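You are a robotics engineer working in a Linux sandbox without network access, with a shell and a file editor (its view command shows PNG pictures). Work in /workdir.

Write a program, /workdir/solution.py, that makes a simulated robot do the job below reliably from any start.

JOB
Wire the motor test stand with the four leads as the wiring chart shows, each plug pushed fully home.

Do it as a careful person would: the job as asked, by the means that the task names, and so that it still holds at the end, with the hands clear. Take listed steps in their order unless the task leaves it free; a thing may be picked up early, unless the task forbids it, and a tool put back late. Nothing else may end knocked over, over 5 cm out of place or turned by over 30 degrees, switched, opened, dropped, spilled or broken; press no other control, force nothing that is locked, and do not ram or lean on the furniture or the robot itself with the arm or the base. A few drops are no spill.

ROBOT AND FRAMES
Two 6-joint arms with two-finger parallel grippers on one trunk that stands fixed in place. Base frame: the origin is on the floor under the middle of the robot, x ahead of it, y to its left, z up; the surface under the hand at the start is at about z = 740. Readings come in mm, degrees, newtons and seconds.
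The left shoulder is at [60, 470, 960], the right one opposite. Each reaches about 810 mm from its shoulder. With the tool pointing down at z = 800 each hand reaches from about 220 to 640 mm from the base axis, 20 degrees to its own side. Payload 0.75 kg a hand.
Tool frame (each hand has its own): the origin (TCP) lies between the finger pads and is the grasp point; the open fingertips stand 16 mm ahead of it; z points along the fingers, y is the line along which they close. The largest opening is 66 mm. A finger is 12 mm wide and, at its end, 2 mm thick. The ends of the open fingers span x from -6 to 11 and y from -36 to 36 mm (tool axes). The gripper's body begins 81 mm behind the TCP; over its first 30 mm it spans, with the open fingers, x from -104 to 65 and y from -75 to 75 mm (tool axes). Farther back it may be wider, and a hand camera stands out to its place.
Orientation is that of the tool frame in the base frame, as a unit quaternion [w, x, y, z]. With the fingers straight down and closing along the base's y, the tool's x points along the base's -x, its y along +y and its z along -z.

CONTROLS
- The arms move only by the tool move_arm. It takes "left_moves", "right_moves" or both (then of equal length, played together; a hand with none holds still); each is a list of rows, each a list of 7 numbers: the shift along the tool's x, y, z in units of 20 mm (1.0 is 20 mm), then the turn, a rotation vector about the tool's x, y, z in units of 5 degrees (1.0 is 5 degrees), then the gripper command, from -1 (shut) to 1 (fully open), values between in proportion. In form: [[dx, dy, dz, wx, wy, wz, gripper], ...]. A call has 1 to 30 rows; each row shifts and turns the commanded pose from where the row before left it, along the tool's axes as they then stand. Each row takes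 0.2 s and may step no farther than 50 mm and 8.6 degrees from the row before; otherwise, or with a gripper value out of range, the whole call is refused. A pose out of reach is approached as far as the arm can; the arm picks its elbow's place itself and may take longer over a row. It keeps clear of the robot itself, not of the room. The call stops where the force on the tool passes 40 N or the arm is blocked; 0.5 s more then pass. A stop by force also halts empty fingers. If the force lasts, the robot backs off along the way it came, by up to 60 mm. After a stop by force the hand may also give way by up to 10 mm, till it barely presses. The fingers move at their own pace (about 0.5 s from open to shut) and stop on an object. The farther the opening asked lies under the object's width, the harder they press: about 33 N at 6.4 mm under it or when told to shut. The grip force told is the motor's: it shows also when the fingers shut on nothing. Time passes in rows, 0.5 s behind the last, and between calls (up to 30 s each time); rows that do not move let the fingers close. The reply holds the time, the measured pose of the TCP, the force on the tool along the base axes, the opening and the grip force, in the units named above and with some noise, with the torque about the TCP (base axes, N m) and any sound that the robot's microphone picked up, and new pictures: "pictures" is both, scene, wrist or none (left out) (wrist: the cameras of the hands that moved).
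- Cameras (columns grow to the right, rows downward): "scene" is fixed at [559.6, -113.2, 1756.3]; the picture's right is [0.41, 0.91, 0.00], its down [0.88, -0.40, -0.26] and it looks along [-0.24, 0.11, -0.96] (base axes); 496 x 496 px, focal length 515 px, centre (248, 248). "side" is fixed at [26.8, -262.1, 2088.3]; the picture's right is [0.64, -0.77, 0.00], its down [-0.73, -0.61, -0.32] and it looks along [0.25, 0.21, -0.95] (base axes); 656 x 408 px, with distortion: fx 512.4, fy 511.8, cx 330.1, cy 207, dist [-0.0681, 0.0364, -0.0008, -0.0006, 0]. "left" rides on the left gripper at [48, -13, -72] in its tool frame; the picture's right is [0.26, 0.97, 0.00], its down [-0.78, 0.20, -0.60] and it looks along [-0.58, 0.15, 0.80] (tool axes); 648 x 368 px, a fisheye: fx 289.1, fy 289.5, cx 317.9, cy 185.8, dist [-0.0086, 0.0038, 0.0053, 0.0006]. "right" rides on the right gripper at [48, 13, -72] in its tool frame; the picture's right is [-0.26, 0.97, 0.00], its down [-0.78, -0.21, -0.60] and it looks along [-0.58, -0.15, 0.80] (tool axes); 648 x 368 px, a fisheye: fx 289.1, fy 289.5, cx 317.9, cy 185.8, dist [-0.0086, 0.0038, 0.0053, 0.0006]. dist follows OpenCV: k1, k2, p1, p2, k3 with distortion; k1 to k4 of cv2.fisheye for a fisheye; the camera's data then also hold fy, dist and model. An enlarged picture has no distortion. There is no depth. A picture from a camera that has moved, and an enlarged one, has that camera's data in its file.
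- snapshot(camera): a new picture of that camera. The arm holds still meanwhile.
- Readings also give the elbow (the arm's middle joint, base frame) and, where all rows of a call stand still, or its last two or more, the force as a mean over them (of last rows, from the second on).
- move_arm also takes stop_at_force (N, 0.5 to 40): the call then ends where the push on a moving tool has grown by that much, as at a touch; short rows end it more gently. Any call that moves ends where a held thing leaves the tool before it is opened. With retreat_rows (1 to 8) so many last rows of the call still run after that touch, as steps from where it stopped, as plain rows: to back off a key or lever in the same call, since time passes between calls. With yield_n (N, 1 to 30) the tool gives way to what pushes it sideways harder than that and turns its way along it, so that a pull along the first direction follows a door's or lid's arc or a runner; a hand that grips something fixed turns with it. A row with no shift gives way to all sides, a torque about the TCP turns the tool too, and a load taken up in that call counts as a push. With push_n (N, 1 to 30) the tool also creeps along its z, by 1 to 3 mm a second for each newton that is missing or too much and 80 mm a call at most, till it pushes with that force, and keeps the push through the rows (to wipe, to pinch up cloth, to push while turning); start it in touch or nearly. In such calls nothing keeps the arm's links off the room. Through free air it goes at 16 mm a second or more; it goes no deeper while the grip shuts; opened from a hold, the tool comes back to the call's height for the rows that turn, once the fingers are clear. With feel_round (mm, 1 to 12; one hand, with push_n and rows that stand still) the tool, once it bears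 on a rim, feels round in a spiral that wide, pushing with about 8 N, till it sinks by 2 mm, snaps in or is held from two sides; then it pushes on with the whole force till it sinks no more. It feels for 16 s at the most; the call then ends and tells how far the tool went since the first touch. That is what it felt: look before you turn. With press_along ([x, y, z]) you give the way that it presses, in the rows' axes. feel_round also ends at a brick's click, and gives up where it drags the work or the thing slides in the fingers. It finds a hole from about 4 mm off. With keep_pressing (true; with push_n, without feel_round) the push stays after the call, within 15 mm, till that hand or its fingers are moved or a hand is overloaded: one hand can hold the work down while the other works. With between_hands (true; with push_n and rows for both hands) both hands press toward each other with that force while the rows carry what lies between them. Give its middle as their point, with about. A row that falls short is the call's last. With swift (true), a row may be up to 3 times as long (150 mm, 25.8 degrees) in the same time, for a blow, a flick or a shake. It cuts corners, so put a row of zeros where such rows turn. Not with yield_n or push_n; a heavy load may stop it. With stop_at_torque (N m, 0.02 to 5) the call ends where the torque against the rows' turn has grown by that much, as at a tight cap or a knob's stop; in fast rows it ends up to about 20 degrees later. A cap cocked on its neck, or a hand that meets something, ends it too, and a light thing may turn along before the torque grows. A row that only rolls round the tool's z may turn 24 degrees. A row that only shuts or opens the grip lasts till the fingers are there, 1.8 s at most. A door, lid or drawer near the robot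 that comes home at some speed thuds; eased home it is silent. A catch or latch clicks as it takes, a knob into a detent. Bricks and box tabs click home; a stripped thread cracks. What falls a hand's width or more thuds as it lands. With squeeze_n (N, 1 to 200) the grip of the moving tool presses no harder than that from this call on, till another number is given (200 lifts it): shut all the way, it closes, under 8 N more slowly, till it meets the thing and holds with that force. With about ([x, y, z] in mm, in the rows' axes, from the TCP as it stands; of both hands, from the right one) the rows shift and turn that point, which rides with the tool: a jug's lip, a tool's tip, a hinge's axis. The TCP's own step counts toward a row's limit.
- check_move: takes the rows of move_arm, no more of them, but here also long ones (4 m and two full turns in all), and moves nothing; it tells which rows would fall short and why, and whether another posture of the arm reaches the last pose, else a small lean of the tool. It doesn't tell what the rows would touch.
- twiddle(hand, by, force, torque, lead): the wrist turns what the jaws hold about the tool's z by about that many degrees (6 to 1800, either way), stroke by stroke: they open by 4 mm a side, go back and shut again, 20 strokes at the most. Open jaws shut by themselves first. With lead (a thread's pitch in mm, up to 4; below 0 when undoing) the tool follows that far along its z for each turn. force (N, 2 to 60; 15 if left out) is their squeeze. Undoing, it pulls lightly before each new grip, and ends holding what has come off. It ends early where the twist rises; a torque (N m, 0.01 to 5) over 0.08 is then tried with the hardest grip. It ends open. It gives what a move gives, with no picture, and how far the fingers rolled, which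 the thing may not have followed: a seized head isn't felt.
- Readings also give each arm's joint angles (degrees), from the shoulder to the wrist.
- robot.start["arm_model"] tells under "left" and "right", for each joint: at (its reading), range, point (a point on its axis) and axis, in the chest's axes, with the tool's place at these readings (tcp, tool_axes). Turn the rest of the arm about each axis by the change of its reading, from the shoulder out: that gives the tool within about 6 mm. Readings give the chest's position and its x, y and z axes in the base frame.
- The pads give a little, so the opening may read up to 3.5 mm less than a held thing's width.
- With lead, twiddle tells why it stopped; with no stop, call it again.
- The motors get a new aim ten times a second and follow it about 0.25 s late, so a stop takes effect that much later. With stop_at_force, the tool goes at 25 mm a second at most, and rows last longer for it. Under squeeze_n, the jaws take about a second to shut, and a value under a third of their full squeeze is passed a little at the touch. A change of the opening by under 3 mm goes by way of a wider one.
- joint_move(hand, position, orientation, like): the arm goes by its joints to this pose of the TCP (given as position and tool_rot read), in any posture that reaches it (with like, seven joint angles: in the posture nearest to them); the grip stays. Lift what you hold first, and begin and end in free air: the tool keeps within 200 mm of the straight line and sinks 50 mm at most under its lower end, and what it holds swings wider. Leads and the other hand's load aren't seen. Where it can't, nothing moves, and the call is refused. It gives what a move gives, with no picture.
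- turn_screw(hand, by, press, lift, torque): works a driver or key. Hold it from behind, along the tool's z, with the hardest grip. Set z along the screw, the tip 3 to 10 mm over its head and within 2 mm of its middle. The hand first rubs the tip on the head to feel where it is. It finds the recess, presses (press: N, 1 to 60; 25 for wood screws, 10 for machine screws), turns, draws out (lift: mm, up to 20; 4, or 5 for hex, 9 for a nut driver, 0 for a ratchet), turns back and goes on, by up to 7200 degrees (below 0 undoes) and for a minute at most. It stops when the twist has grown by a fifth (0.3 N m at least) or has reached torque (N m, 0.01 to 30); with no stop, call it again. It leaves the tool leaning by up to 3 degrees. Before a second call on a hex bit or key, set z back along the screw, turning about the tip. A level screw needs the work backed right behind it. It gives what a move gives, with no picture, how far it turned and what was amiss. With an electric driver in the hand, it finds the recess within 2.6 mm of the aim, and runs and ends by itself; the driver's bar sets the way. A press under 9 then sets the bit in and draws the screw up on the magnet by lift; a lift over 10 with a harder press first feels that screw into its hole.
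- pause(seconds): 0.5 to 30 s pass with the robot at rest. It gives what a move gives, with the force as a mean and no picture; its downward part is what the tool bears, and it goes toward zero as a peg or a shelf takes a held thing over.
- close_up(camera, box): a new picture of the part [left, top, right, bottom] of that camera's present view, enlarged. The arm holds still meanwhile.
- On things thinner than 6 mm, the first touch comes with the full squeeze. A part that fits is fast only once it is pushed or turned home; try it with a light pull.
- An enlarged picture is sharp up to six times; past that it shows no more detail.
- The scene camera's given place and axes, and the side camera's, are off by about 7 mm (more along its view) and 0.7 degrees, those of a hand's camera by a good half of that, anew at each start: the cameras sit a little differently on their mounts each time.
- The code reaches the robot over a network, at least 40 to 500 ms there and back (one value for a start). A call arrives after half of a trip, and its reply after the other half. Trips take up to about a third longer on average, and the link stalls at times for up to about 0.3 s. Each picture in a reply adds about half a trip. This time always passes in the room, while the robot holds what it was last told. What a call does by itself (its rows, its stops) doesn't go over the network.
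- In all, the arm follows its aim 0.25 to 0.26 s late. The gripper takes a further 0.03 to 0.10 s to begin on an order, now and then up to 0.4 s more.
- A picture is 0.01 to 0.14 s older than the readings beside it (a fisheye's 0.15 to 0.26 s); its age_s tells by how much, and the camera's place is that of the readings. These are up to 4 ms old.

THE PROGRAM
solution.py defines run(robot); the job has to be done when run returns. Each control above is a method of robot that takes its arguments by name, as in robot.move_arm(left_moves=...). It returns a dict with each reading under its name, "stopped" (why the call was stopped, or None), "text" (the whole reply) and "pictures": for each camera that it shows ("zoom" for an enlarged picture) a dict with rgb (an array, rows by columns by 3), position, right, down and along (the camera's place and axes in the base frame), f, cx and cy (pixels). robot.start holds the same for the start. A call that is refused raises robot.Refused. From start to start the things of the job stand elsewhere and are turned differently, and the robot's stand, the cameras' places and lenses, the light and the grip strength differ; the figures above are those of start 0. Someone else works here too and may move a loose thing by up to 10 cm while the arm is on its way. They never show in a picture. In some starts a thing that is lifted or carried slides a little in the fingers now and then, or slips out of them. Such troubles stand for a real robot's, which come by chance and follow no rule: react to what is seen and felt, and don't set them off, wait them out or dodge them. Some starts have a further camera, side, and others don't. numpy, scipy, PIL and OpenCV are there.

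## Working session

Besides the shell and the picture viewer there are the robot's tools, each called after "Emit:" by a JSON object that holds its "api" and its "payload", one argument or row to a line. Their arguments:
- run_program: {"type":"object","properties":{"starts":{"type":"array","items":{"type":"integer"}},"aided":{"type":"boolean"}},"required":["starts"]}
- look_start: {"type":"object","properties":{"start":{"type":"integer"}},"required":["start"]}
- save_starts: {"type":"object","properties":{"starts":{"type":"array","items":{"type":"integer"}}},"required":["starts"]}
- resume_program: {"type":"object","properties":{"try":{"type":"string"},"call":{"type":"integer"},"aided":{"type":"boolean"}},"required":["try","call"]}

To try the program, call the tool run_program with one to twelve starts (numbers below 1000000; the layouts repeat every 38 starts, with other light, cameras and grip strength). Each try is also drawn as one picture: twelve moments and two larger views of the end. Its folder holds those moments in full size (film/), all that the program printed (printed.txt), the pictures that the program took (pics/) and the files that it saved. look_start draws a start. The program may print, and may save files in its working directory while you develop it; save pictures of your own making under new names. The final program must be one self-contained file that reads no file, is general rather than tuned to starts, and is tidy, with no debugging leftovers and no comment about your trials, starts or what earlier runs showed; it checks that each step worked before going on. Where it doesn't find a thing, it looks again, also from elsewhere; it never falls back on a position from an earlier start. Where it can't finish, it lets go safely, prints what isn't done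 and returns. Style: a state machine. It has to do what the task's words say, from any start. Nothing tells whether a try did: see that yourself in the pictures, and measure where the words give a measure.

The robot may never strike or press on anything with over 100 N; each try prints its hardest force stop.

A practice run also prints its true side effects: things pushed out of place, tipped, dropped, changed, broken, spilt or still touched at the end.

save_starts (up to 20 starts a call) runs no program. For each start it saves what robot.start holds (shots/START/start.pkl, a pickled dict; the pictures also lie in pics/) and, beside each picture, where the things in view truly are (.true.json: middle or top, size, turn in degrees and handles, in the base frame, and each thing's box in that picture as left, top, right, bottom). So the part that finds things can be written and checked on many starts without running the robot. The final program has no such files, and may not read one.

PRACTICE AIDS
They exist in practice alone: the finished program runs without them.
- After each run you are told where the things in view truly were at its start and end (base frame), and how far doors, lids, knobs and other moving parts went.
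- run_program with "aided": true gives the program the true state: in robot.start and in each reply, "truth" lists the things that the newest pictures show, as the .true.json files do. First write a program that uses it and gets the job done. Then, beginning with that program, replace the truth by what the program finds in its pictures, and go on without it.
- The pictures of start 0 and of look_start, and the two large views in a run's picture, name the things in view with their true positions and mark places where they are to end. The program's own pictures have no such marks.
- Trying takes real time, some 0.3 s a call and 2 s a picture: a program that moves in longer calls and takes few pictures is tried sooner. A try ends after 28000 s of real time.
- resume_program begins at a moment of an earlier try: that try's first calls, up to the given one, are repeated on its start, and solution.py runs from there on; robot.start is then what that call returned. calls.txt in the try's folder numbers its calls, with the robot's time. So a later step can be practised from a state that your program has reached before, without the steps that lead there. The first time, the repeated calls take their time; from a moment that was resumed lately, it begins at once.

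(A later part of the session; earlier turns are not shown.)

View /workdir/start0/pics/000_side.png

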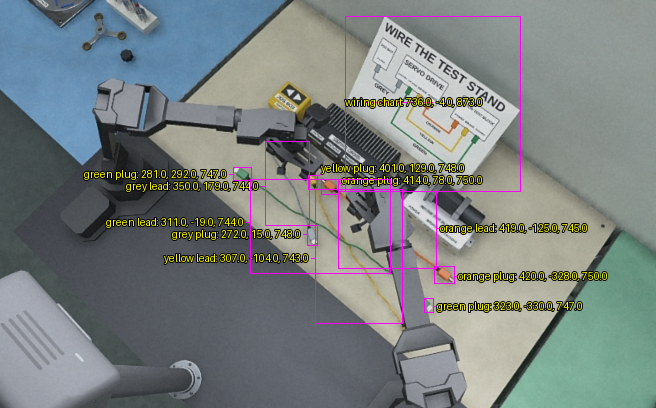

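```bash
cd /workdir; ls; ls parts; wc -l parts/* solution.py; ls runs | tail -5
```

```text
base.py
caldev.py
calfin.py
calplug.py
cover.py
dv.py
e1.py
e10.py
e2.py
e3.py
e4.py
e5.py
e6.py
e7.py
e8.py
e9.py
ed.py
filmcrop.py
final.sh
final_v1.py
final_v2.py
geo.py
held.pkl
held_scores.pkl
kin.py
lad.py
lint.py
log.txt
mk.sh
mont.py
moves020.pkl
oldplans.pkl
ov.py
parts
parts_old1
parts_old2
parts_old3
parts_old4
parts_old5
parts_old6
parts_old7
parts_old8
parts_old9
pics
pics020.pkl
plans.pkl
pushes.py
runs
seg.py
sel.pkl
seqs.pkl
sheet.py
shots
solution.py
start0
summ.py
summ2.py
t.py
t1.py
t10.py
t11.py
t12.py
t13.py
t14.py
t15.py
t16.py
t17.py
t18.py
t19.py
t2.py
t20.py
t21.py
t22.py
t23.py
t24.py
t3.py
t4.py
t5.py
t6.py
t7.py
t8.py
t9.py
tidy1.py
v
wd.py
dev.py
p1_geometry.py
p2_models.py
p3_fit.py
p4_find.py
p5_arm.py
p6_plan.py
p7_job.py
    34 parts/dev.py
   118 parts/p1_geometry.py
   121 parts/p2_models.py
   226 parts/p3_fit.py
   148 parts/p4_find.py
   266 parts/p5_arm.py
   302 parts/p6_plan.py
   546 parts/p7_job.py
  1784 solution.py
  3545 total
050_start255
050_start256
050_start257
050_start258
050_start259
```

```bash
cd /workdir; cat parts/p7*
```

```text
# ---------------------------------------------------------------------------- the job

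PUSHES = (3, 6, 9, 11, 13, 13, 15, 17)
"""The forces with which a plug is pressed, one after the other, till it is home."""
CARRY_LEVEL = SOCKET_LEVEL + 34
FARTHEST_ASIDE = 520
MOST_TRIES, MOST_SURVEYS, MOST_NUDGES, MOST_MISSES, MOST_CHECKS, MOST_FAULTS = 10, 5, 6, 5, 4, 4


def standing(x, y, yaw):
    return pose([x, y, SOCKET_LEVEL], yaw * Z)


def calibrate(hands, devices, views):
    """Finds the joints' offsets and the devices' poses that agree best with all views of the devices."""
    def misfit(values):
        offsets, places = dict(zip(hands, values[:12].reshape(2, 6))), dict(zip(devices, values[12:].reshape(-1, 3)))
        errors = [inv(standing(*places[name])) @ hand.chain.forward(joints + offsets[hand])[0] @ seen
                  for name, hand, joints, seen in views]
        weighted = [np.r_[error[:3, 3] / 2, turn_of(error) / 0.6] for error in errors]
        return np.r_[np.ravel(weighted), values[:12] / np.tile([0.7] * 3 + [3] * 3, 2)]

    start = np.r_[np.zeros(12), np.ravel([(*frame[:2, 3], heading(frame)) for frame in devices.values()])]
    values = least_squares(misfit, start, loss="soft_l1", f_scale=2).x
    log("calibrated", values, "rms", np.sqrt((misfit(values) ** 2).mean()), len(views))  # dev
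    for hand, offsets in zip(hands, values[:12].reshape(2, 6)):
        hand.correct(offsets)
    return {name: standing(*each) for name, each in zip(devices, values[12:].reshape(-1, 3))}


class Job:
    """The state machine. Each state is a method that returns the next one; the last returns None.

    prepare > find_devices > survey > choose > approach > choose > grasp > lift > carry > align > feed >
    push > release > choose ... > check > finish > report. The states rake and lay_down put a plug where
    it is easier to take, unthread draws a lead out from among those that are plugged in, and withdraw
    and let_go lead back from a step that didn't work.
    """

    def __init__(self, robot):
        self.robot, self.hands = robot, [Hand(robot, side) for side in ("left", "right")]
        self.stand = None
        self.plugs, self.leads, self.plans = [], {}, {}  # the loose plugs, the leads' courses, the best grips
        self.fresh = self.outdated = False  # whether nothing, or a whole lead, was moved since the last survey
        self.hand = self.grip = None  # the working hand and how it takes its plug
        self.expected = self.held = None  # that plug's pose on the table, and in the hand
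        self.device = None  # its device's pose, as the working hand sees it
        self.joint_lead = None  # by how much the command leads the joints on the way into the socket
        self.searches = self.surveys = self.misses = self.checks = self.faults = 0

    def run(self):
        state = self.prepare
        while state:
            log("STATE", state.__name__)  # dev
            try:
                state = state()
            except (self.robot.Refused, cv2.error, ValueError) as fault:
                print(f"The step {state.__name__} was broken off: {fault}")
                state = self.after_fault()

    # ------------------------------------------------------------------------ helpers

    def after_fault(self):
        """The state that follows a refused call or a picture that couldn't be made out."""
        self.faults += 1
        if self.faults > MOST_FAULTS + 3:
            return self.report
        if self.held is not None:
            return self.let_go if self.faults > MOST_FAULTS else self.withdraw if self.in_socket() else self.lay_down
        return self.finish if self.faults > MOST_FAULTS else self.choose if self.stand else self.prepare

    def park(self, hand):
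        hand.set_opening(FULL_OPENING)
        hand.swing(view_pose([275, 370 * hand.sign, TABLE], 400, 0, -13))

    def use(self, hand):
        """Makes this the working hand, and takes the other out of the way."""
        if self.hand not in (None, hand):
            self.park(self.hand)
        self.hand = hand

    def view(self, hand, centre, distance, yaw, tilt, radius):
        self.use(hand)
        hand.set_opening(FULL_OPENING)
        hand.swing(view_pose(centre, distance, yaw, tilt))
        return hand.look(centre, radius)

    def rise(self):
        """Takes the open hand back along its fingers and then up, to where it can swing freely."""
        hand, self.held = self.hand, None
        across, along = hand.tool[:3, 1:3].T
        back = hand.chain.drawn_in(moved(hand.tool, 30 * unit(Z - across[2] * across - along)))
        hand.move(back, hand.chain.drawn_in(moved(back, max(0, TABLE + 150 - back[2, 3]) * Z)))

    def drawn_back(self):
        """The working hand's pose, taken back from the devices as far as is needed to pass along them."""
        return moved(self.hand.tool, min(0, self.stand.front - 65 - self.hand.tool[0, 3]) * X)

    def holding(self):
        return self.hand.opening > (2.0 if self.grip.station == BOOT_STATION else self.grip.plug.size[0] - 6)

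    def note_plug(self, plug):
        """Puts a plug on the list of loose ones, in place of an older sight of it."""
        self.plugs = [each for each in self.plugs if not plug.is_at(each)] + [plug]

    def twins(self, plug):
        """The loose plug at the other end of this one's lead, if one is known."""
        return [each for each in self.plugs if each.colour == plug.colour and each is not plug][:1]

    def pull(self, grip):
        """How far along y the plug of this grip has to be drawn before it is plugged in."""
        return sum(pull_for(self.stand, grip.socket, twin, self.leads) for twin in self.twins(grip.plug))

    def socket_for(self, plug):
        """The socket that this plug sticks in, else the free one on its side of the lead, or None."""
        twins = self.twins(plug)
        taken = [self.stand.holder(each) for each in twins]
        free = [socket for socket in self.stand.pair(plug.colour) if not socket.home and socket not in taken]
        holder = self.stand.holder(plug)
        if holder or not free:
            return holder if holder in free else None
        on_left = plug.middle[1] > twins[0].middle[1] if twins else heading(plug.frame) > 0
        return free[-1 if on_left else 0]

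    def postponement(self, grip):
        """Free plugs go first, and leads that won't come to lie over other plugs; a begun lead is finished.

        Of a lead's two ends, the one by which it has to be unthreaded goes first; else the one with the
        shorter way, so that it doesn't roll the other over.
        """
        right, left = self.stand.pair(grip.plug.colour)
        span = left.y - right.y
        others = [plug.middle for plug in self.plugs if plug.colour != grip.plug.colour]
        buried = sum(right.y - 40 < y < left.y + 40 and x > self.stand.front - 100 - span / 4 for x, y, _ in others)
        way = norm(grip.plug.middle - grip.socket.frame[:3, 3])
        order = -2 if right.home or left.home else 2 * buried + span / 150 + way / 500
        trouble = np.clip(grip.hindrance - 1.5, 0, 3.5) + 0.8 * len(grip.socket.failed)
        other = self.stand.other_end(grip.socket)
        threaded = self.twins(grip.plug) and pull_for(self.stand, other, grip.plug, self.leads)
        return order + trouble + 8 * bool(threaded) + 0.2 * grip.direct - 1.0 * grip.plug.close

    @property
    def shape(self):
        return PLUGS[self.grip.plug.colour]

    @property
    def mouth(self):
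        """The socket's pose, as the working hand sees it."""
        return self.device @ self.grip.socket.on_device

    def see_socket(self, radius=0):
        """Measures the held plug and its device. False if they aren't both seen well."""
        socket, hand = self.grip.socket, self.hand
        picture = hand.look(place(hand.tool @ self.held, (5 + radius) * X), 50 + radius)
        plug = fit_held(picture, socket.colour, self.held)
        device = fit_device(picture, socket.device, self.device, radius, self.shape.screens(plug.frame, 1.5))
        if device.share() < 0.6:
            device = fit_device(picture, socket.device, self.device, 20, self.shape.screens(plug.frame, 1.5))
        show(picture, [plug, device], "both")  # dev
        if plug.share() < 0.4 or device.share() < 0.5:
            return False
        self.held, self.device = inv(picture.tool) @ plug.frame, device.frame
        log("REL", self.tip(), turn_of(inv(self.device) @ plug.frame), "held", self.held[:3, 3], turn_of(inv(self.grip.held()) @ self.held))  # dev
        return True

    def tip(self):
        """The held plug's tip in the socket's axes."""
        return place(inv(self.mouth) @ self.hand.tool @ self.held, self.shape.tip_length * X)

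    def in_socket(self):
        return self.tip()[0] > -1 and norm(self.tip()[1:]) < 10

    def tool_for(self, tip):
        """The hand's pose that has the plug in line with the socket, with its tip here."""
        return self.mouth @ pose(tip - self.shape.tip_length * X) @ inv(self.held)

    def fits_socket(self):
        """Whether the hand can push the plug home, as it now holds it."""
        tool = self.tool_for((self.shape.tip_length + 1) * X)
        reached = self.hand.chain.posture(tool) is not None
        return reached and self.stand.clearance(tool, self.hand.opening) > 1 and tool[2, 2] < -0.66

    def press(self, force, advance):
        """Presses the plug along the socket's axis. Once the tip is in, the socket guides it sideways."""
        tip, length = self.tip(), self.shape.tip_length
        target = self.tool_for(np.r_[min(tip[0] + advance, length + 0.5), tip[1:] * (tip[0] > 2)])
        point = place(self.hand.tool @ self.held, length * X)
        log("PRESS", force)  # dev
        return self.hand.press(target, self.joint_lead, force * self.device[:3, 0], point)

    def inspect(self, socket):
        """Looks at a socket and notes whether its plug is home; one that is only partly in is to be taken again."""
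        colour, centre, partly_in = socket.colour, place(socket.frame, -5 * X), None
        body = PLUGS[colour].screens(socket.frame, 3)[:1]
        for distance, yaw in ((190, 0), (230, 20), (230, -20)):
            viewpoint = view_pose(centre, distance, yaw, 10)
            hand = max(self.hands, key=lambda each: each.chain.spare_reach(viewpoint) + 60 * (each is self.hand))
            picture = self.view(hand, centre, distance, yaw, 10, 60)
            device = fit_device(picture, socket.device, self.stand.devices[socket.device], 15, body)
            starts = [device.frame @ socket.on_device @ pose(depth * X) for depth in (1, -3, -7)]
            fits = [fit_plug(picture, colour, start, (8, 0.5, 0.2, 1, 1, 1)) for start in starts]
            plug = max((Plug(colour, fit, picture, True) for fit in fits), key=Plug.quality)
            short = PLUGS[colour].home_depth - (inv(device.frame) @ plug.fit.frame)[0, 3]
            show(picture, [plug.fit, device], f"inspect {colour} {short:.2f} {plug.likeness:.2f}")  # dev
            seen = device.share() > 0.6 and plug.likeness > 0.4 and plug.fit.share() > 0.4
            socket.home, partly_in = seen and short < 0.5, plug if seen else partly_in
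            if socket.home:
                return
        self.fresh = False
        if partly_in:
            partly_in.close = False
            self.note_plug(partly_in)

    def look_closely(self, expected):
        """The chosen plug, as its hand sees it from close above this pose, or None."""
        hand, middle = self.grip.hand, place(expected, MIDDLE)
        yaw = hand.chain.bearing(middle)
        tilts = [tilt for tilt in (-10, 0, 10, 20) if hand.chain.spare_reach(view_pose(middle, 270, yaw, tilt)) > 10]
        picture = self.view(hand, middle, 270, yaw, min(tilts, default=30), 80)
        return plug_near(picture, self.grip.plug.colour, expected, 75, self.stand.screens())

    def leads_in(self, picture, x, y):
        """For each lead, the points on the table round (x, y) where this picture shows it."""
        grid = corners(np.arange(x - 130, min(x + 130, self.stand.front), 3), y + np.arange(-150, 150, 3), [TABLE + 4])
        grid = grid[picture.shows(grid) & ~picture.hidden(grid, self.stand.screens())]
        return {colour: grid[picture.values(picture.masks[colour], grid) > 0.6, :2] for colour in PLUGS}

    def plugs_in(self, picture):
        """What looks like a plug in this picture, for the leads that aren't done."""
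        colours = [colour for colour in PLUGS if not all(socket.home for socket in self.stand.pair(colour))]
        return [plug_at(picture, colour, point) for colour in colours
                for point in thick_spots(picture, colour, self.stand.screens())
                if 160 < point[0] < self.stand.front + 60 and abs(point[1]) < 600]

    # ------------------------------------------------------------------------ states

    def prepare(self):
        """Both hands go aside, take the table's colour and find their cameras' true places."""
        for hand in self.hands:
            self.park(hand)
        for hand in self.hands:
            hand.white = np.median(hand.look([320, 330 * hand.sign, TABLE], 80).rgb.reshape(-1, 3), axis=0)
            for yaw in (30, -30, 0):
                if hand.find_fingers():
                    break
                self.view(hand, [320, 330 * hand.sign, TABLE], 300, yaw, -13, 80)
        return self.find_devices

    def find_devices(self):
        """Searches the far side of the table, then views each device from several sides."""
        row, found, views = 505 + (0, 60, -60)[self.searches % 3], {}, []
        self.searches += 1

        def search(hand, picture, name, expected, radius):
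            fit = fit_device(picture, name, expected, radius)
            if fit.share() > 0.65 and has_paint(picture, name, fit.frame):
                show(picture, fit, name)  # dev
                views.append((name, hand, hand.joints, inv(picture.tool) @ fit.frame))
                if name not in found or fit.gain() > found[name].gain():
                    found[name] = fit

        def best(name):
            return standing(*found[name].frame[:2, 3], heading(found[name].frame))

        for hand, y in itertools.product(self.hands, (370, 120)):
            picture = self.view(hand, [row - 25, y * hand.sign, TABLE + 20], 390, 0, 12, 165)
            for name, aside in itertools.product(DEVICES, (-80, 0, 80)):
                search(hand, picture, name, standing(row, y * hand.sign + aside, 0), 55)
        views.clear()
        sights = (0, 20, 280), (35, 32, 330), (-35, 32, 330)
        for hand, name, (yaw, tilt, distance) in itertools.product(self.hands[::-1], list(found), sights):
            centre = place(best(name), (15, 0, 20))
            if centre[1] * hand.sign > -200 and hand.chain.posture(view_pose(centre, distance, yaw, tilt)) is not None:
                picture = self.view(hand, centre, distance, yaw, tilt, DEVICES[name].width / 2 + 45)
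                search(hand, picture, name, best(name), 65)
        views = [(name, hand, joints, seen) for name, hand, joints, seen in views
                 if norm((hand.chain.forward(joints)[0] @ seen - best(name))[:2, 3]) < 45]
        if len({name for name, *_ in views}) < len(DEVICES):
            return self.find_devices if self.searches < 3 else self.finish
        self.stand = Stand(calibrate(self.hands, {name: best(name) for name in found}, views))
        return self.survey

    def survey(self):
        """Looks over the whole table for the loose plugs; after a fruitless look, from other places."""
        aside, yaw = ((0, 0), (50, 25), (-50, -25))[self.surveys % 3]
        far, seen, leads = self.stand.front - 55, [], []
        for hand in sorted(self.hands, key=lambda each: each is not self.hand):
            for x, y, tilt in ((far, 120, 8), (275, 120, -13), (far, 370, 8), (275, 370, -13)):
                picture = self.view(hand, [x, y * hand.sign + aside, TABLE], 400, yaw, tilt, 160)
                leads.append(self.leads_in(picture, x, y * hand.sign + aside))
                here = self.plugs_in(picture)
                show(picture, [plug.fit for plug in here], "survey")  # dev
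                seen += [plug for plug in here if plug.likeness > (0.45 if self.surveys else 0.6)]
        self.leads = {colour: np.concatenate([each[colour] for each in leads]) for colour in PLUGS}
        self.plugs, self.fresh, self.outdated = [], True, False
        for plug in sorted(seen, key=Plug.quality, reverse=True):
            alike = [each for each in self.plugs if each.colour == plug.colour]
            room = sum(not socket.home for socket in self.stand.pair(plug.colour))
            if len(alike) < room and not any(map(plug.is_at, alike)):
                self.plugs.append(plug)
        self.surveys += 1
        log("PLUGS", *[f"\n     {p.colour} {p.middle} {heading(p.frame):.0f} {p.likeness:.2f}" for p in self.plugs])  # dev
        return self.choose

    def choose(self):
        """Picks the plug to take next, and how."""
        if all(socket.home or socket.tries >= MOST_TRIES for socket in self.stand.sockets):
            return self.check
        if self.outdated:
            return self.survey
        wanted = [(plug, self.socket_for(plug)) for plug in self.plugs]
        wanted = [(plug, socket) for plug, socket in wanted if socket and socket.tries < MOST_TRIES]
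        self.plans = {key: self.plans[key] if key in self.plans else best_grip(self.stand, self.hands, *key)
                      for key in wanted}
        grip = min(filter(None, self.plans.values()), key=self.postponement, default=None)
        log_plans(self, grip)  # dev
        if grip is None:
            return self.survey if self.surveys < MOST_SURVEYS else self.check
        if not (grip.direct or grip.plug.close or self.fresh):
            return self.survey
        self.grip, self.expected = grip, grip.plug.fit.frame
        self.plugs.remove(grip.plug)
        if not grip.plug.close:
            return self.approach
        self.use(grip.hand)
        grip.socket.tries += 1
        self.fresh, self.misses, self.surveys = False, 0, 0
        for each in self.plugs:
            each.close = False
        return self.rake if grip.rakes else self.grasp

    def approach(self):
        """Looks at the chosen plug from close above it; if it lies off the picture's middle, once more."""
        seen = self.look_closely(self.expected)
        if seen and norm((seen.middle - place(self.expected, MIDDLE))[:2]) > 35:
            seen = self.look_closely(seen.fit.frame) or seen
        if seen is None:
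            return self.survey if self.surveys < MOST_SURVEYS else self.choose
        self.note_plug(seen)
        return self.choose

    def rake(self):
        """Sets the shut fingers down between the cable and the robot's plate, and draws the plug into the open."""
        grip, hand, frame = self.grip, self.hand, self.grip.plug.frame
        behind, slack = grip.tool(frame), BOOT_STATION - grip.station
        grip.socket.places.append(frame[:3, 3])
        hand.set_opening(grip.opening)
        if hand.swing(moved(behind, 15 * X + 125 * Z)) and hand.move(moved(behind, 15 * X + 14 * Z)):
            hand.ease(moved(behind, 14 * Z))
            hand.ease(moved(hand.tool, (behind[2, 3] - hand.tool[2, 3]) * Z))
            hand.wipe((OPEN_TABLE + 0.6 * slack - hand.tool[0, 3]) * X - 0.3 * slack * frame[1, 0] * Y)
            hand.move(moved(hand.tool, 25 * Z - 5 * X))
            self.expected = moved(self.expected, 30 * X)
        self.rise()
        return self.approach

    def grasp(self):
        """Brings the fingers round the plug, looking on the way, and shuts them."""
        grip, hand, plug = self.grip, self.hand, self.grip.plug
        near = grip.tool(plug.frame, 45)
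        hand.set_opening(next((wide for wide in (52, 42) if self.stand.clearance(near, wide) > 8), grip.opening))
        if not (hand.swing(moved(near, 80 * Z)) and hand.move(near)):
            return self.let_go
        seen = plug_near(hand.look(plug.middle, 45), plug.colour, plug.fit.frame, 20, self.stand.screens())
        if seen is None or norm(seen.middle - plug.middle) > 15 or seen.frame[:3, 0] @ plug.frame[:3, 0] < 0.95:
            return self.let_go
        if seen.on_side != plug.on_side:
            self.note_plug(seen)
            self.rise()
            return self.choose
        frame = seen.frame
        if not (hand.open_to(grip.opening) and hand.move(grip.tool(frame, 14)) and hand.ease(grip.tool(frame))):
            return self.let_go
        if grip.station != BOOT_STATION:
            closer = plug_near(hand.look(seen.middle, 40), plug.colour, seen.fit.frame, 0, [])
            if closer and closer.fit.share() > 0.5 and not closer.on_side and norm(closer.middle - seen.middle) < 6:
                frame = closer.frame
        if norm(hand.tool[:3, 3] - grip.tool(frame)[:3, 3]) > 1.3:
            hand.ease(grip.tool(frame))
        log("GRASP error", (inv(frame) @ hand.tool)[:3, 3] - grip.tool(np.eye(4))[:3, 3])  # dev
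        hand.open_to(0)
        widest = 13 if grip.station == BOOT_STATION else plug.size[0] + (1.5 if grip.direct else 6)
        if not self.holding() or hand.opening > widest:
            return self.let_go
        self.held = pose((inv(hand.tool) @ grip.tool(frame))[:3, 3] * (1, 0, 1)) @ grip.held()
        self.device = self.stand.devices[grip.socket.device]
        return self.feed if self.stand.holder(plug) else self.lift

    def lift(self):
        """Lifts the plug, first drawing it out from under any lead on it, and sees how it sits in the fingers."""
        hand, grip, frame = self.hand, self.grip, self.grip.plug.frame
        up, drawn = (grip.tool(frame, 1) - grip.tool(frame))[:3, 3], moved(hand.tool, 2 * Z - 35 * frame[:3, 0])
        start = drawn if grip.covered and self.stand.clearance(drawn, hand.opening) > 3 else hand.tool
        ways = [moved(start, 62 * way - back * frame[:3, 0]) for way in (up, Z) for back in (10, 0)]
        lifted = max(ways, key=lambda tool: min(10, self.stand.clearance(tool, hand.opening)))
        if not (hand.move(start, hand.chain.drawn_in(lifted)) and self.holding() and grip.direct):
            return self.lay_down
        picture = hand.look(place(hand.tool @ self.held, MIDDLE), 40)
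        fit = fit_held(picture, grip.plug.colour, self.held)
        show(picture, fit, "held")  # dev
        if fit.share() < 0.4:
            return self.lay_down
        self.held = inv(picture.tool) @ fit.frame
        log("HELD", turn_of(inv(grip.held()) @ self.held), (inv(grip.held()) @ self.held)[:3, 3])  # dev
        if not self.fits_socket():
            return self.lay_down
        return self.unthread if self.pull(grip) else self.carry

    def unthread(self):
        """Draws the lead lengthwise by the held plug: to the side as far as there is room, and then upward."""
        hand, pull, start = self.hand, self.pull(self.grip), self.drawn_back()
        x, y, _ = start[:3, 3]
        aside = np.clip(y + pull, -FARTHEST_ASIDE, FARTHEST_ASIDE) - y
        end = hand.chain.drawn_in(moved(start, (max(0, 330 - x), aside, min(1.3 * abs(pull - aside), 150))))
        log("UNTHREAD", pull, start[:3, 3], end[:3, 3])  # dev
        self.outdated = True
        return self.carry if hand.move(start, end) and self.holding() else self.lay_down

    def carry(self):
        """Takes the plug along the front of the devices, above the plugs in them, to its socket."""
        hand = self.hand
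        ready = hand.chain.drawn_in(self.tool_for(np.array([-42, 0, CARRY_LEVEL - SOCKET_LEVEL])))
        return self.align if hand.move(self.drawn_back(), ready) and self.holding() else self.lay_down

    def align(self):
        """Lines the plug up before its socket, ending along the axis so that all joints lead that way."""
        hand = self.hand
        if not (self.see_socket(15) and self.fits_socket()
                and hand.move(self.tool_for(-24 * X)) and hand.move(self.tool_for(-10 * X))):
            return self.lay_down
        return self.feed if self.holding() and self.see_socket() and hand.ease(self.tool_for(-3 * X)) else self.withdraw

    def feed(self):
        """Nudges the tip up to the socket's mouth without force, correcting its course at each step."""
        if not self.see_socket():
            return self.withdraw
        self.joint_lead = self.hand.lead_toward(self.device[:3, 0])
        for _ in range(MOST_NUDGES):
            self.press(0, max(1, -0.5 * self.tip()[0]))
            self.see_socket()
            depth, aside = self.tip()[0], norm(self.tip()[1:])
            if depth > -0.4 or (depth > -1.2 and aside < 1.2):
                break
        return self.push if self.holding() and (depth > 0.8 or aside < 2) else self.withdraw

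    def push(self):
        """Presses the plug in, a little harder each time, till it has snapped in and goes no farther."""
        home, stops = self.shape.tip_length + self.shape.home_depth, 0
        for force in PUSHES:
            before = self.tip()[0]
            stops += not self.press(min(force, 10) if before > home - 0.8 else force, 1)
            if not self.holding():
                return self.let_go
            self.see_socket()
            depth = self.tip()[0]
            seated, at_rim = force > 10 and home - 0.8 < depth < before + 0.3, force > 5 and depth < 0.8
            if seated or at_rim or stops > 1:
                break
        self.press(0, 0)
        return self.release if depth > home - 2.5 else self.withdraw

    def withdraw(self):
        """Draws a plug that didn't go in straight back, to line it up anew."""
        self.misses += 1
        if self.holding():
            self.hand.move(moved(self.hand.tool, -(self.tip()[0] + 30) * self.device[:3, 0]))
        if not self.holding() or self.in_socket():
            return self.let_go
        return self.align if self.misses < MOST_MISSES else self.lay_down

    def release(self):
        """Lets go of a plug in its socket, and makes sure that it is home."""
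        self.hand.open_to(self.grip.loose_opening)
        self.rise()
        self.inspect(self.grip.socket)
        self.outdated |= self.stand.other_end(self.grip.socket).home
        return self.choose

    def lay_down(self):
        """Puts the held plug on the table, where it is easier to take or else where it came from."""
        hand, grip, socket = self.hand, self.grip, self.grip.socket
        if not self.holding():
            return self.let_go
        if grip.turnover:
            socket.turnovers.append(grip.turnover)
        else:
            socket.places.append(grip.plug.frame[:3, 3])
        leads = KDTree(np.concatenate([points for colour, points in self.leads.items() if colour != socket.colour]))
        frame = resting_place(self.stand, self.hands, grip, self.held, leads)
        frame = grip.plug.frame if frame is None else frame
        log("LAY at", frame[:3, 3], heading(frame))  # dev
        tool = frame @ inv(self.held)
        tool = moved(tool, max(1, TABLE + 2 - place(tool, hand_points(grip.loose_opening))[:, 2].min()) * Z)
        high = moved(self.drawn_back(), max(0, CARRY_LEVEL - (hand.tool @ self.held)[2, 3]) * Z)
        above = hand.chain.drawn_in(moved(tool, (CARRY_LEVEL - frame[2, 3]) * Z))
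        if not (hand.move(high, above, moved(tool, 12 * Z)) and self.holding()):
            if self.holding():
                hand.move(moved(hand.tool, min(0, tool[2, 3] + 12 - hand.tool[2, 3]) * Z))
            return self.let_go
        hand.ease(tool)
        hand.open_to(grip.loose_opening)
        self.expected = pose(frame[:3, 3], heading(frame) * Z)
        self.rise()
        socket.failed = socket.failed + [grip] if grip.direct else []
        return self.approach

    def let_go(self):
        """After a grip that failed or a plug that slipped out: opens, rises and looks for the plug again."""
        hand, grip = self.hand, self.grip
        if self.held is not None:
            last = hand.tool @ self.held
            fallen = pose([*last[:2, 3], TABLE + grip.plug.size[1] / 2], heading(last) * Z)
            self.expected = last if self.in_socket() else fallen
        hand.open_to(max(grip.opening, hand.opening))
        self.rise()
        grip.socket.failed.append(grip)
        return self.approach

    def check(self):
        """Looks at all sockets once more, as later work may have pulled a plug out."""
        self.checks, self.surveys = self.checks + 1, 0
        done = [socket for socket in self.stand.sockets if socket.home]
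        for socket in sorted(done, key=lambda each: -each.y * self.hand.sign):
            self.inspect(socket)
        return self.finish if all(socket.home for socket in done) or self.checks >= MOST_CHECKS else self.choose

    def finish(self):
        """Takes the working hand clear of the stand."""
        if self.hand:
            self.park(self.hand)
        return self.report

    def report(self):
        if self.stand is None:
            print("Not done: the devices were not all found, so no lead is plugged in.")
        elif all(socket.home for socket in self.stand.sockets):
            print("All eight plugs are home.")
        else:
            for socket in self.stand.sockets:
                if not socket.home:
                    print(f"Not done: the {socket.colour} plug is not home in the {socket.device}.")
        return None


def run(robot):
    Job(robot).run()
```

```bash
cd /workdir; cat parts/p6*; cat parts/dev.py; cat mk.sh final.sh e6.py
```

```text
# ---------------------------------------------------------------------------- planning

ROBOT_PLATE = np.array([(-300, -700, TABLE), (170, 700, 835)])
PLUG_IN_SOCKET = np.array([(-48, -11, -11), (0, 11, 11)])
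BOOT_STATION = -42.5
MOST_ROLL = 50
EASY_SPAN = 220
"""With its boots this far apart, even the shortest lead is slack."""
OPEN_TABLE = 270
"""From this x on, the robot's plate doesn't hinder a grip."""


def gap_to(box, points):
    """How near any of the points comes to a box (its two corners); below 0 inside it."""
    beyond = np.maximum(box[0] - points, points - box[1])
    return (norm(np.maximum(beyond, 0), axis=1) + np.minimum(beyond.max(axis=1), 0)).min()


@dataclass(eq=False)
class Socket:
    """A socket, and what has been tried with its plug: failed grips, places where it has lain, turns given to it."""
    device: str
    colour: str
    frame: np.ndarray
    home: bool = False
    tries: int = 0
    failed: list = field(default_factory=list)
    places: list = field(default_factory=list)
    turnovers: list = field(default_factory=list)

    @property
    def y(self):
        return self.frame[1, 3]

    @property
    def on_device(self):
        return pose(DEVICES[self.device].sockets[self.colour] * Y)


class Stand:
    """The devices' poses and their sockets."""

    def __init__(self, devices):
        self.devices = devices
        self.sockets = [Socket(name, colour, frame @ pose(y * Y))
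                        for name, frame in devices.items() for colour, y in DEVICES[name].sockets.items()]
        self.obstacles = [(inv(frame), box) for name, frame in devices.items() for box in DEVICES[name].boxes]
        self.obstacles.append((np.eye(4), ROBOT_PLATE))
        self.front = min(frame[0, 3] for frame in devices.values())

    def pair(self, colour):
        """A lead's two sockets, from right to left."""
        return sorted((each for each in self.sockets if each.colour == colour), key=lambda each: each.y)

    def other_end(self, socket):
        return next(each for each in self.pair(socket.colour) if each is not socket)

    def holder(self, plug):
        """The socket that this plug sticks in, or None."""
        for socket in self.pair(plug.colour):
            local = inv(socket.frame) @ plug.frame
            if np.all(np.abs(local[:3, 3] + 4 * X) < (13, 9, 12)) and local[0, 0] > 0.95:
                return socket
        return None

    def screens(self):
        devices = [(DEVICES[name].solid, frame, 4) for name, frame in self.devices.items()]
        return devices + [(PLUGS[socket.colour].body, socket.frame, 5) for socket in self.sockets if socket.home]

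    def clearance(self, tool, opening):
        """The gap between a hand in this pose and the devices, the plugs in them or the robot's plate."""
        points = place(tool, hand_points(opening))
        plugs = [(inv(socket.frame), PLUG_IN_SOCKET) for socket in self.sockets
                 if socket.home and abs(socket.y - tool[1, 3]) < 100]
        return min(gap_to(box, place(back, points)) for back, box in self.obstacles + plugs)


class Surroundings:
    """The other leads beside a plug, on top of it and hanging over it, in the plug's own axes."""

    def __init__(self, plug, stand):
        picture, (width, height) = plug.picture, plug.size
        screens = [*stand.screens(), *picture.fingers(2), *PLUGS[plug.colour].screens(plug.fit.frame, 1.5)[:3]]
        others = [colour for colour in PLUGS if colour != plug.colour]
        leads = np.max([picture.masks[colour] for colour in others], axis=0)
        bodies = np.max([picture.thick_masks[colour] for colour in others], axis=0)
        self.ground = corners(np.arange(-66, 10, 2), np.arange(-35, 36, 2), [4 - height / 2])
        points = place(plug.frame, self.ground)
        seen = picture.shows(points) & ~picture.hidden(points, screens)
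        self.leads, self.bodies = (seen & (picture.values(mask, points) > 0.6) for mask in (leads, bodies))
        self.top = corners(np.arange(-31, -2, 2), np.arange(4 - width / 2, width / 2 - 3, 2), [height / 2])
        self.covering = picture.values(leads, place(plug.frame, self.top)) > 0.6
        self.covered = bool(self.covering.mean() > 0.04)
        plugged = [picture.masks[colour] for colour in others if any(socket.home for socket in stand.pair(colour))]
        self.hanging = np.zeros(len(points), bool)
        for mask, up in itertools.product(plugged, (0, 7, 14, 22, 30)):
            self.hanging |= picture.shows(points + up * Z) & (picture.values(mask, points + up * Z) > 0.6)

    def hindrance(self, station, opening, raised):
        """How much other leads are in the way of fingers that come down at this station."""
        along, aside = self.ground[:, 0] - station, np.abs(self.ground[:, 1]) - opening / 2
        under_tips, beside = (np.abs(along + 1) < 9) & (aside < 4), (np.abs(along + 2) < 14) & (aside < 11)
        cable, hanging, body = (4 * (each & under_tips).sum() for each in (self.leads, self.hanging, self.bodies))
        cover = (self.covering & (np.abs(self.top[:, 0] - station) < 11)).mean()
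        return (min(cable / 100, 1) + (0 if raised else min(cable / 5, 6)) + min(hanging / 8, 16)
                + min(body / 5, 14) + (self.bodies & beside).sum() / 15 + min(100 * cover, 14) + 3 * self.covered)


@dataclass
class Grip:
    """A way to take a plug: to plug it in (direct), or else only to lay it down in a better place.

    The fingers close at the station along the plug, with their tips past its axis by depth. A plug on
    its side is taken by its round boot, and rolled by turnover before it is laid down. A rake is no
    grip: the shut fingers come down aside of the cable, to draw it away from the robot's plate.
    """
    plug: Plug
    socket: Socket
    hand: Hand
    tilt: float
    opening: float
    station: float = MIDDLE[0]
    depth: float = 4.0
    roll: float = 0.0
    yaw: float = 0.0
    direct: bool = True
    covered: bool = False
    hindrance: float = 0.0
    cost: float = 0.0
    turnover: float = 0.0
    aside: float = 0.0

    @property
    def rakes(self):
        return self.aside != 0

    @property
    def loose_opening(self):
        """The opening that lets the plug go."""
        return 16 if self.station == BOOT_STATION else self.plug.size[0] + 14

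    def tool(self, frame, up=0.0):
        """The hand's pose at a plug in this pose, drawn back by up."""
        at_station = frame @ pose((self.station, self.aside, 0), self.roll * X)
        return at_station @ tool_pose((up - self.depth) * Z, self.yaw, self.tilt) @ pose(-FINGERTIP * Z)

    def held(self):
        """The plug's pose in the hand; the fingers roll the body square, but not the round boot."""
        return inv(self.tool(pose(turn=-self.roll * (self.station != BOOT_STATION) * X)))


def pose_cost(stand, hand, tool, opening, margin):
    """What it costs that a pose is near an obstacle or the end of the arm's range; infinite if it can't be taken.

    The robot keeps a hand off its plate by its own reckoning, and as if the fingers were wide open.
    """
    spare = hand.chain.spare_reach(tool)
    gap = stand.clearance(tool, opening) if spare > 8 else 0
    joints = hand.chain.posture(tool) if gap > 2 else None
    off_plate = 0 if joints is None else gap_to(ROBOT_PLATE, place(hand.as_read(joints), hand_points(FULL_OPENING)))
    return np.inf if off_plate < 4 else 0.6 * max(0, margin - min(gap, off_plate - 2)) + 0.1 * max(0, 30 - spare)


def grip_cost(stand, grip, frame):
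    """What it costs to take a plug in this pose with this grip and, if it is direct, to plug it in."""
    hand, tool, near = grip.hand, grip.tool(frame), grip.tool(frame, 45)
    cost = pose_cost(stand, hand, tool, grip.opening, 12) * (1 + len(grip.socket.failed))
    if (np.isinf(cost) or np.isinf(pose_cost(stand, hand, near, grip.opening, 0))
            or hand.chain.posture(hand.chain.drawn_in(moved(near, 80 * Z))) is None):
        return np.inf
    later = (grip.socket.frame if grip.direct else frame @ pose(turn=grip.turnover * X)) @ inv(grip.held())
    cost += pose_cost(stand, hand, later, grip.plug.size[0], 8) if grip.direct else 0
    return cost if cost < np.inf and hand.chain.glides(tool, later) else np.inf


def fingertip_depth(plug, station, opening, roll, tilt, height):
    """How far past a plug's axis the fingertips get when the lowest is this high, and how much they then grip."""
    roll, tilt, skew = np.radians(np.abs([roll, tilt, roll - plug.lean]))
    depth = (plug.axis_height - height - (opening / 2 + 1.6) * np.sin(roll)) / np.cos(roll) - 5 * np.sin(tilt)
    corner = plug.size[0] / 2 * np.sin(skew) - (plug.size[1] / 2 - 2.5) * np.cos(skew)
    return depth, depth - corner * (station != BOOT_STATION)


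def turnover_for(plug, socket, station, roll):
    """By how much a grip with this roll can roll the plug toward lying flat, and what the rest costs."""
    if not plug.on_side or station != BOOT_STATION:
        return 0.0, 25.0 * plug.on_side
    needed = 180 * (roll < 0) - plug.roll
    turnover = np.clip(needed, -MOST_ROLL - roll, MOST_ROLL - roll)
    return turnover, ((needed - turnover) / 28) ** 2 + 3 * sum(each * turnover > 0 for each in socket.turnovers)


def grip_kinds(plug, socket):
    """The kinds of grip that suit a plug: whether it is direct, and its stations, tilts, yaws and rolls."""
    rolls = (-34, -26, -18, -10, 0, 10, 18, 26, 34)
    yield False, (-17, -26, -8), (0, 20, -20, 35), (0, 180), rolls
    yield False, [BOOT_STATION], (14, 28), (0, 180), [roll for roll in rolls if abs(roll) > 20 or not plug.on_side]
    if not plug.on_side and len(socket.failed) < 3:
        near_square = [roll for roll in range(-35, 36, 7) if abs(roll - plug.lean) < 25]
        yield True, (-17, -22, -13, -26), (20, 15, 10, 27, 34), [0], near_square


def grips_on_table(plug, socket, hands, around):
    """All grips worth thinking of, with what they cost before reach and clearance are looked at."""
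    for direct, stations, tilts, yaws, rolls in grip_kinds(plug, socket):
        failed = [each for each in socket.failed if each.direct == direct]
        for station, slack, raised in itertools.product(stations, (14, 8), (False, True)):
            opening = slack + (9 if station == BOOT_STATION else plug.size[0])
            height = 6.5 if raised else 2 if direct else 0.5
            hindrance = around.hindrance(station, opening, raised)
            base = (0 if direct else 7) + hindrance + 0.6 * raised + 0.5 * (slack < 10) + 0.1 * abs(station + 17)
            base += 0.4 * sum(each.station == station for each in failed) ** 2
            for slant, yaw, roll in itertools.product(tilts, yaws, rolls):
                tilt, skew = -slant if yaw else slant, abs(roll - plug.lean)
                depth, bite = fingertip_depth(plug, station, opening, roll, tilt, height)
                turnover, cost = turnover_for(plug, socket, station, roll)
                cost += base + 0.06 * abs(tilt - 20 * direct) + 0.05 * abs(roll) + 0.1 * skew * direct + yaw / 180
                cost += 0.4 * max(0, 6 - bite)
                cost += sum(max(0, 1.2 - (abs(each.roll - roll) + abs(each.tilt - tilt) + abs(each.yaw - yaw)) / 25)
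                            for each in failed)
                for hand in hands if bite > 1.2 else []:
                    yield Grip(plug, socket, hand, tilt, opening, station, min(depth, 8), roll, yaw, direct,
                               around.covered, hindrance, cost, turnover)


def rakes_for(plug, socket, hands):
    """The ways to rake a plug away from the robot's plate; after a miss, from farther along its cable."""
    if plug.middle[0] > OPEN_TABLE or abs(plug.frame[0, 1]) < 0.6 or plug.frame[2, 2] < 0.99:
        return
    misses = sum(norm(each[:2] - plug.frame[:2, 3]) < 8 for each in socket.places)
    tilts, stations, gaps = (-20, -28, -36), (-48, -70, -100, -130, -170), (13, 17, 22)
    for hand, tilt, station, gap in itertools.product(hands, tilts, stations, gaps):
        cost = 5 + 2 * misses + 0.03 * abs(tilt) + 0.025 * abs(station + 48 + 45 * misses)
        cost += max(0, 13 - station / 20 - gap) / 3
        if place(plug.frame, station * X)[0] < OPEN_TABLE - 30:
            yield Grip(plug, socket, hand, tilt, 8, station, plug.size[1] / 2 - 8, yaw=-heading(plug.frame),
                       direct=False, cost=cost, aside=-gap * np.sign(plug.frame[0, 1]))


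def best_grip(stand, hands, plug, socket):
    """The cheapest grip that works, or None."""
    if stand.holder(plug):
        grips = [Grip(plug, socket, hand, tilt, plug.size[0] + 14, cost=0.06 * abs(tilt - 20))
                 for hand in hands for tilt in (15, 20, 27, 34)]
    else:
        grips = [*grips_on_table(plug, socket, hands, Surroundings(plug, stand)), *rakes_for(plug, socket, hands)]
    best, lowest = None, np.inf
    for grip in sorted(grips, key=lambda each: each.cost):
        if grip.cost >= lowest:
            break
        grip.cost += grip_cost(stand, grip, plug.frame)
        if grip.cost < lowest:
            best, lowest = grip, grip.cost
    return best


def pull_for(stand, socket, twin, leads):
    """How far along y to draw the plug for this socket, so that its twin comes out past the plugged leads; or 0.

    A plug that is carried over a lead which its cable passes under links the two. Leads that belong one
    within the other have the slack for that; leads that belong side by side would pull each other out.
    """
    other, course, farthest = stand.other_end(socket), KDTree(leads[socket.colour]), -np.inf
    way = np.sign(socket.y - other.y)
    for colour in PLUGS:
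        beside = all(each.home and way * each.y < way * other.y for each in stand.pair(colour))
        if beside and (course.query(leads[colour])[0] < 12).sum() > 4:
            farthest = max(farthest, *(way * each.y for each in stand.pair(colour)))
    pull = farthest + 50 - way * twin.middle[1]
    return way * pull if pull > 20 else 0.0


def free_places(stand, grip, now, leads):
    """Poses on the table for a plug that is now held in this pose: first the near ones that are clear of leads."""
    socket, other = grip.socket, stand.other_end(grip.socket)
    footprint = corners(np.arange(-50, 11, 6), np.arange(-24, 25, 6), [0])
    xs, ys, places = np.arange(290, stand.front - 90, 25), now[1, 3] + np.arange(-200, 201, 25), []
    for x, y, turn in itertools.product(xs, ys, range(-90, 91, 30)):
        frame = pose([x, y, TABLE + grip.plug.size[1] / 2], (heading(now) + turn) * Z)
        span, span_now = (norm(place(each, -46 * X) - place(other.frame, -46 * X)) for each in (frame, now))
        if abs(y) < 470 and not (other.home and span > max(span_now + 5, EASY_SPAN)):
            crowding = (leads.query(place(frame, footprint)[:, :2], distance_upper_bound=5)[0] < 5).mean()
            used = sum(max(0, 1 - norm(frame[:2, 3] - each[:2]) / 50) for each in socket.places)
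            way, turning = norm(frame[:2, 3] - now[:2, 3]), abs(turn) + abs(heading(frame))
            places.append((20 * crowding + 3 * used + 0.012 * way + 0.01 * turning, frame))
    return [frame for _, frame in sorted(places, key=lambda each: each[0])]


def resting_place(stand, hands, grip, held, leads):
    """Where the hand can lay down the plug that it holds, so that it can then be taken and plugged in."""
    hand, socket, reachable = grip.hand, grip.socket, []
    next_grips = [Grip(grip.plug, socket, each, tilt, 36) for each in hands for tilt in (20, 30)]
    for frame in free_places(stand, grip, hand.tool @ held, leads):
        rolled = frame @ pose(turn=grip.turnover * X)
        tool = rolled @ inv(held)
        if (tool[2, 2] > -0.55 or pose_cost(stand, hand, tool, grip.loose_opening, 20) > 1
                or not hand.chain.glides(hand.tool, tool)):
            continue
        if any(grip_cost(stand, each, frame) < 2.5 for each in next_grips):
            return rolled
        reachable.append(rolled)
    return min(reachable, key=lambda each: norm(each[:2, 3] - socket.frame[:2, 3]) + abs(heading(each)), default=None)
import pickle, time, os
np.set_printoptions(precision=2, suppress=True, linewidth=170)
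LOG, MOVES, SHOWN = [], [], [0]
import builtins
_out=open('log.txt','w',buffering=1)
def log(*a): builtins.print(*a,file=_out)
def keep(hand, data, picture):
    picture.index = len(LOG)
    LOG.append(dict(jpg=cv2.imencode('.jpg', data['rgb'],[cv2.IMWRITE_JPEG_QUALITY,97,cv2.IMWRITE_JPEG_SAMPLING_FACTOR,cv2.IMWRITE_JPEG_SAMPLING_FACTOR_444])[1], f=data['f'], cx=data['cx'], cy=data['cy'], tool=picture.tool, mount=hand.mount, w=hand.opening, white=hand.white, side=hand.side, q=hand.joints, t=hand.reply['clock'], fits=[]))
CAP=[900]
class Cap(BaseException): pass
def note(hand, n):
    r = hand.reply
    err = hand.tool[:3, 3] - hand.wanted[:3, 3] if hasattr(hand, 'wanted') else 0
    MOVES.append(dict(side=hand.side, q=hand.joints, F=hand.force, M=np.array(r[hand.side + '_torque']), t=r['clock'], text=r['text'], tag=getattr(hand,'tag',None)))
    extra = [l[:170] for l in r['text'].split('\n') if not l.startswith(('left_', 'right_', 'clock', 'chest', 'stop')) and 'joints allow' not in l]
    log(f"   {r['clock']:.1f} {hand.side[0]} at", hand.tool[:3, 3].round(1), n, 'err', np.round(err,1), 'F', hand.force, 'w', hand.opening, 'g', r[hand.side + '_grip_force'], 'STOP '+r['stopped'][:90] if r['stopped'] else '', extra or '')
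    if r['clock'] > CAP[0]: raise Cap
def show(picture, fits, tag):
    fits = fits if isinstance(fits, list) else [fits]
    im = (255 * (picture.rgb[..., ::-1] / 255) ** .8).astype(np.uint8).copy()
    for fit in fits:
        if fit is None: continue
        LOG[picture.index]['fits'].append((tag, fit.frame, fit.share()))
        for p, c in zip(fit.marks.pixels, fit.confirmed):
            cv2.circle(im, (int(p[0] * 16), int(p[1] * 16)), 20, (0, 255, 0) if c > .5 else (0, 0, 255), -1, cv2.LINE_AA, 4)
        if tag not in ('survey',): log(f'  [{picture.index}] {tag}: share {fit.share():.2f} n {len(fit.confirmed)}', fit.frame[:3, 3].round(1), 'hd %.1f' % heading(fit.frame), turn_of(pose(turn=-heading(fit.frame) * Z) @ fit.frame)[:2].round(1))
    os.makedirs('o', exist_ok=True); cv2.imwrite(f'o/{picture.index:03d}_{tag.replace(" ", "_")}.jpg', im)
def log_plans(job, best):
    for (plug,socket),g in job.plans.items():
        log('  PLAN' if g is not None and g is best else '  plan', plug.colour, plug.middle.round(), '->', socket.device[:5], f't{socket.tries}f{len(socket.failed)}', 'none' if g is None else f'{g.hand.side} {"direct" if g.direct else "RAKE%d"%g.aside if g.rakes else "SHIFT"} st {g.station} op {g.opening} dep {g.depth:.1f} roll {g.roll} tilt {g.tilt} yaw {g.yaw} hind {g.hindrance:.1f} cost {g.cost:.1f} post {job.postponement(g):.1f} {"close" if plug.close else ""}')
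def save():
    import resource; log('RSS', resource.getrusage(resource.RUSAGE_SELF).ru_maxrss//1024, 'cpu', time.process_time())
    pickle.dump((LOG, MOVES), open('log.pkl', 'wb'))
#!/bin/bash
# mk.sh exp.py : development build
cd /workdir; python - "$@" <<'P'
import sys,glob
parts=[open(f).read() for f in sorted(glob.glob('parts/p[0-9]*.py'))]
s='\n\n'.join(parts)+'\n\n'+open('parts/dev.py').read()
for f in sys.argv[1:]: s+='\n\n'+open(f).read()
s+='\n_run=run\ndef run(robot):\n    try: _run(robot)\n    except Cap: print("capped")\n    finally: save()\n'
open('solution.py','w').write(s)
P
#!/bin/bash
# final.sh [out] : the self-contained build
cd /workdir; python - "${1:-solution.py}" <<'P'
import sys,glob
parts=[open(f).read().strip('\n') for f in sorted(glob.glob('parts/p[0-9]*.py'))]
s='\n\n\n'.join(parts)+'\n'
s=''.join(l for l in s.splitlines(True) if not l.rstrip().endswith('# dev'))
open(sys.argv[1],'w').write(s)
P
CAP[0]=2200
```

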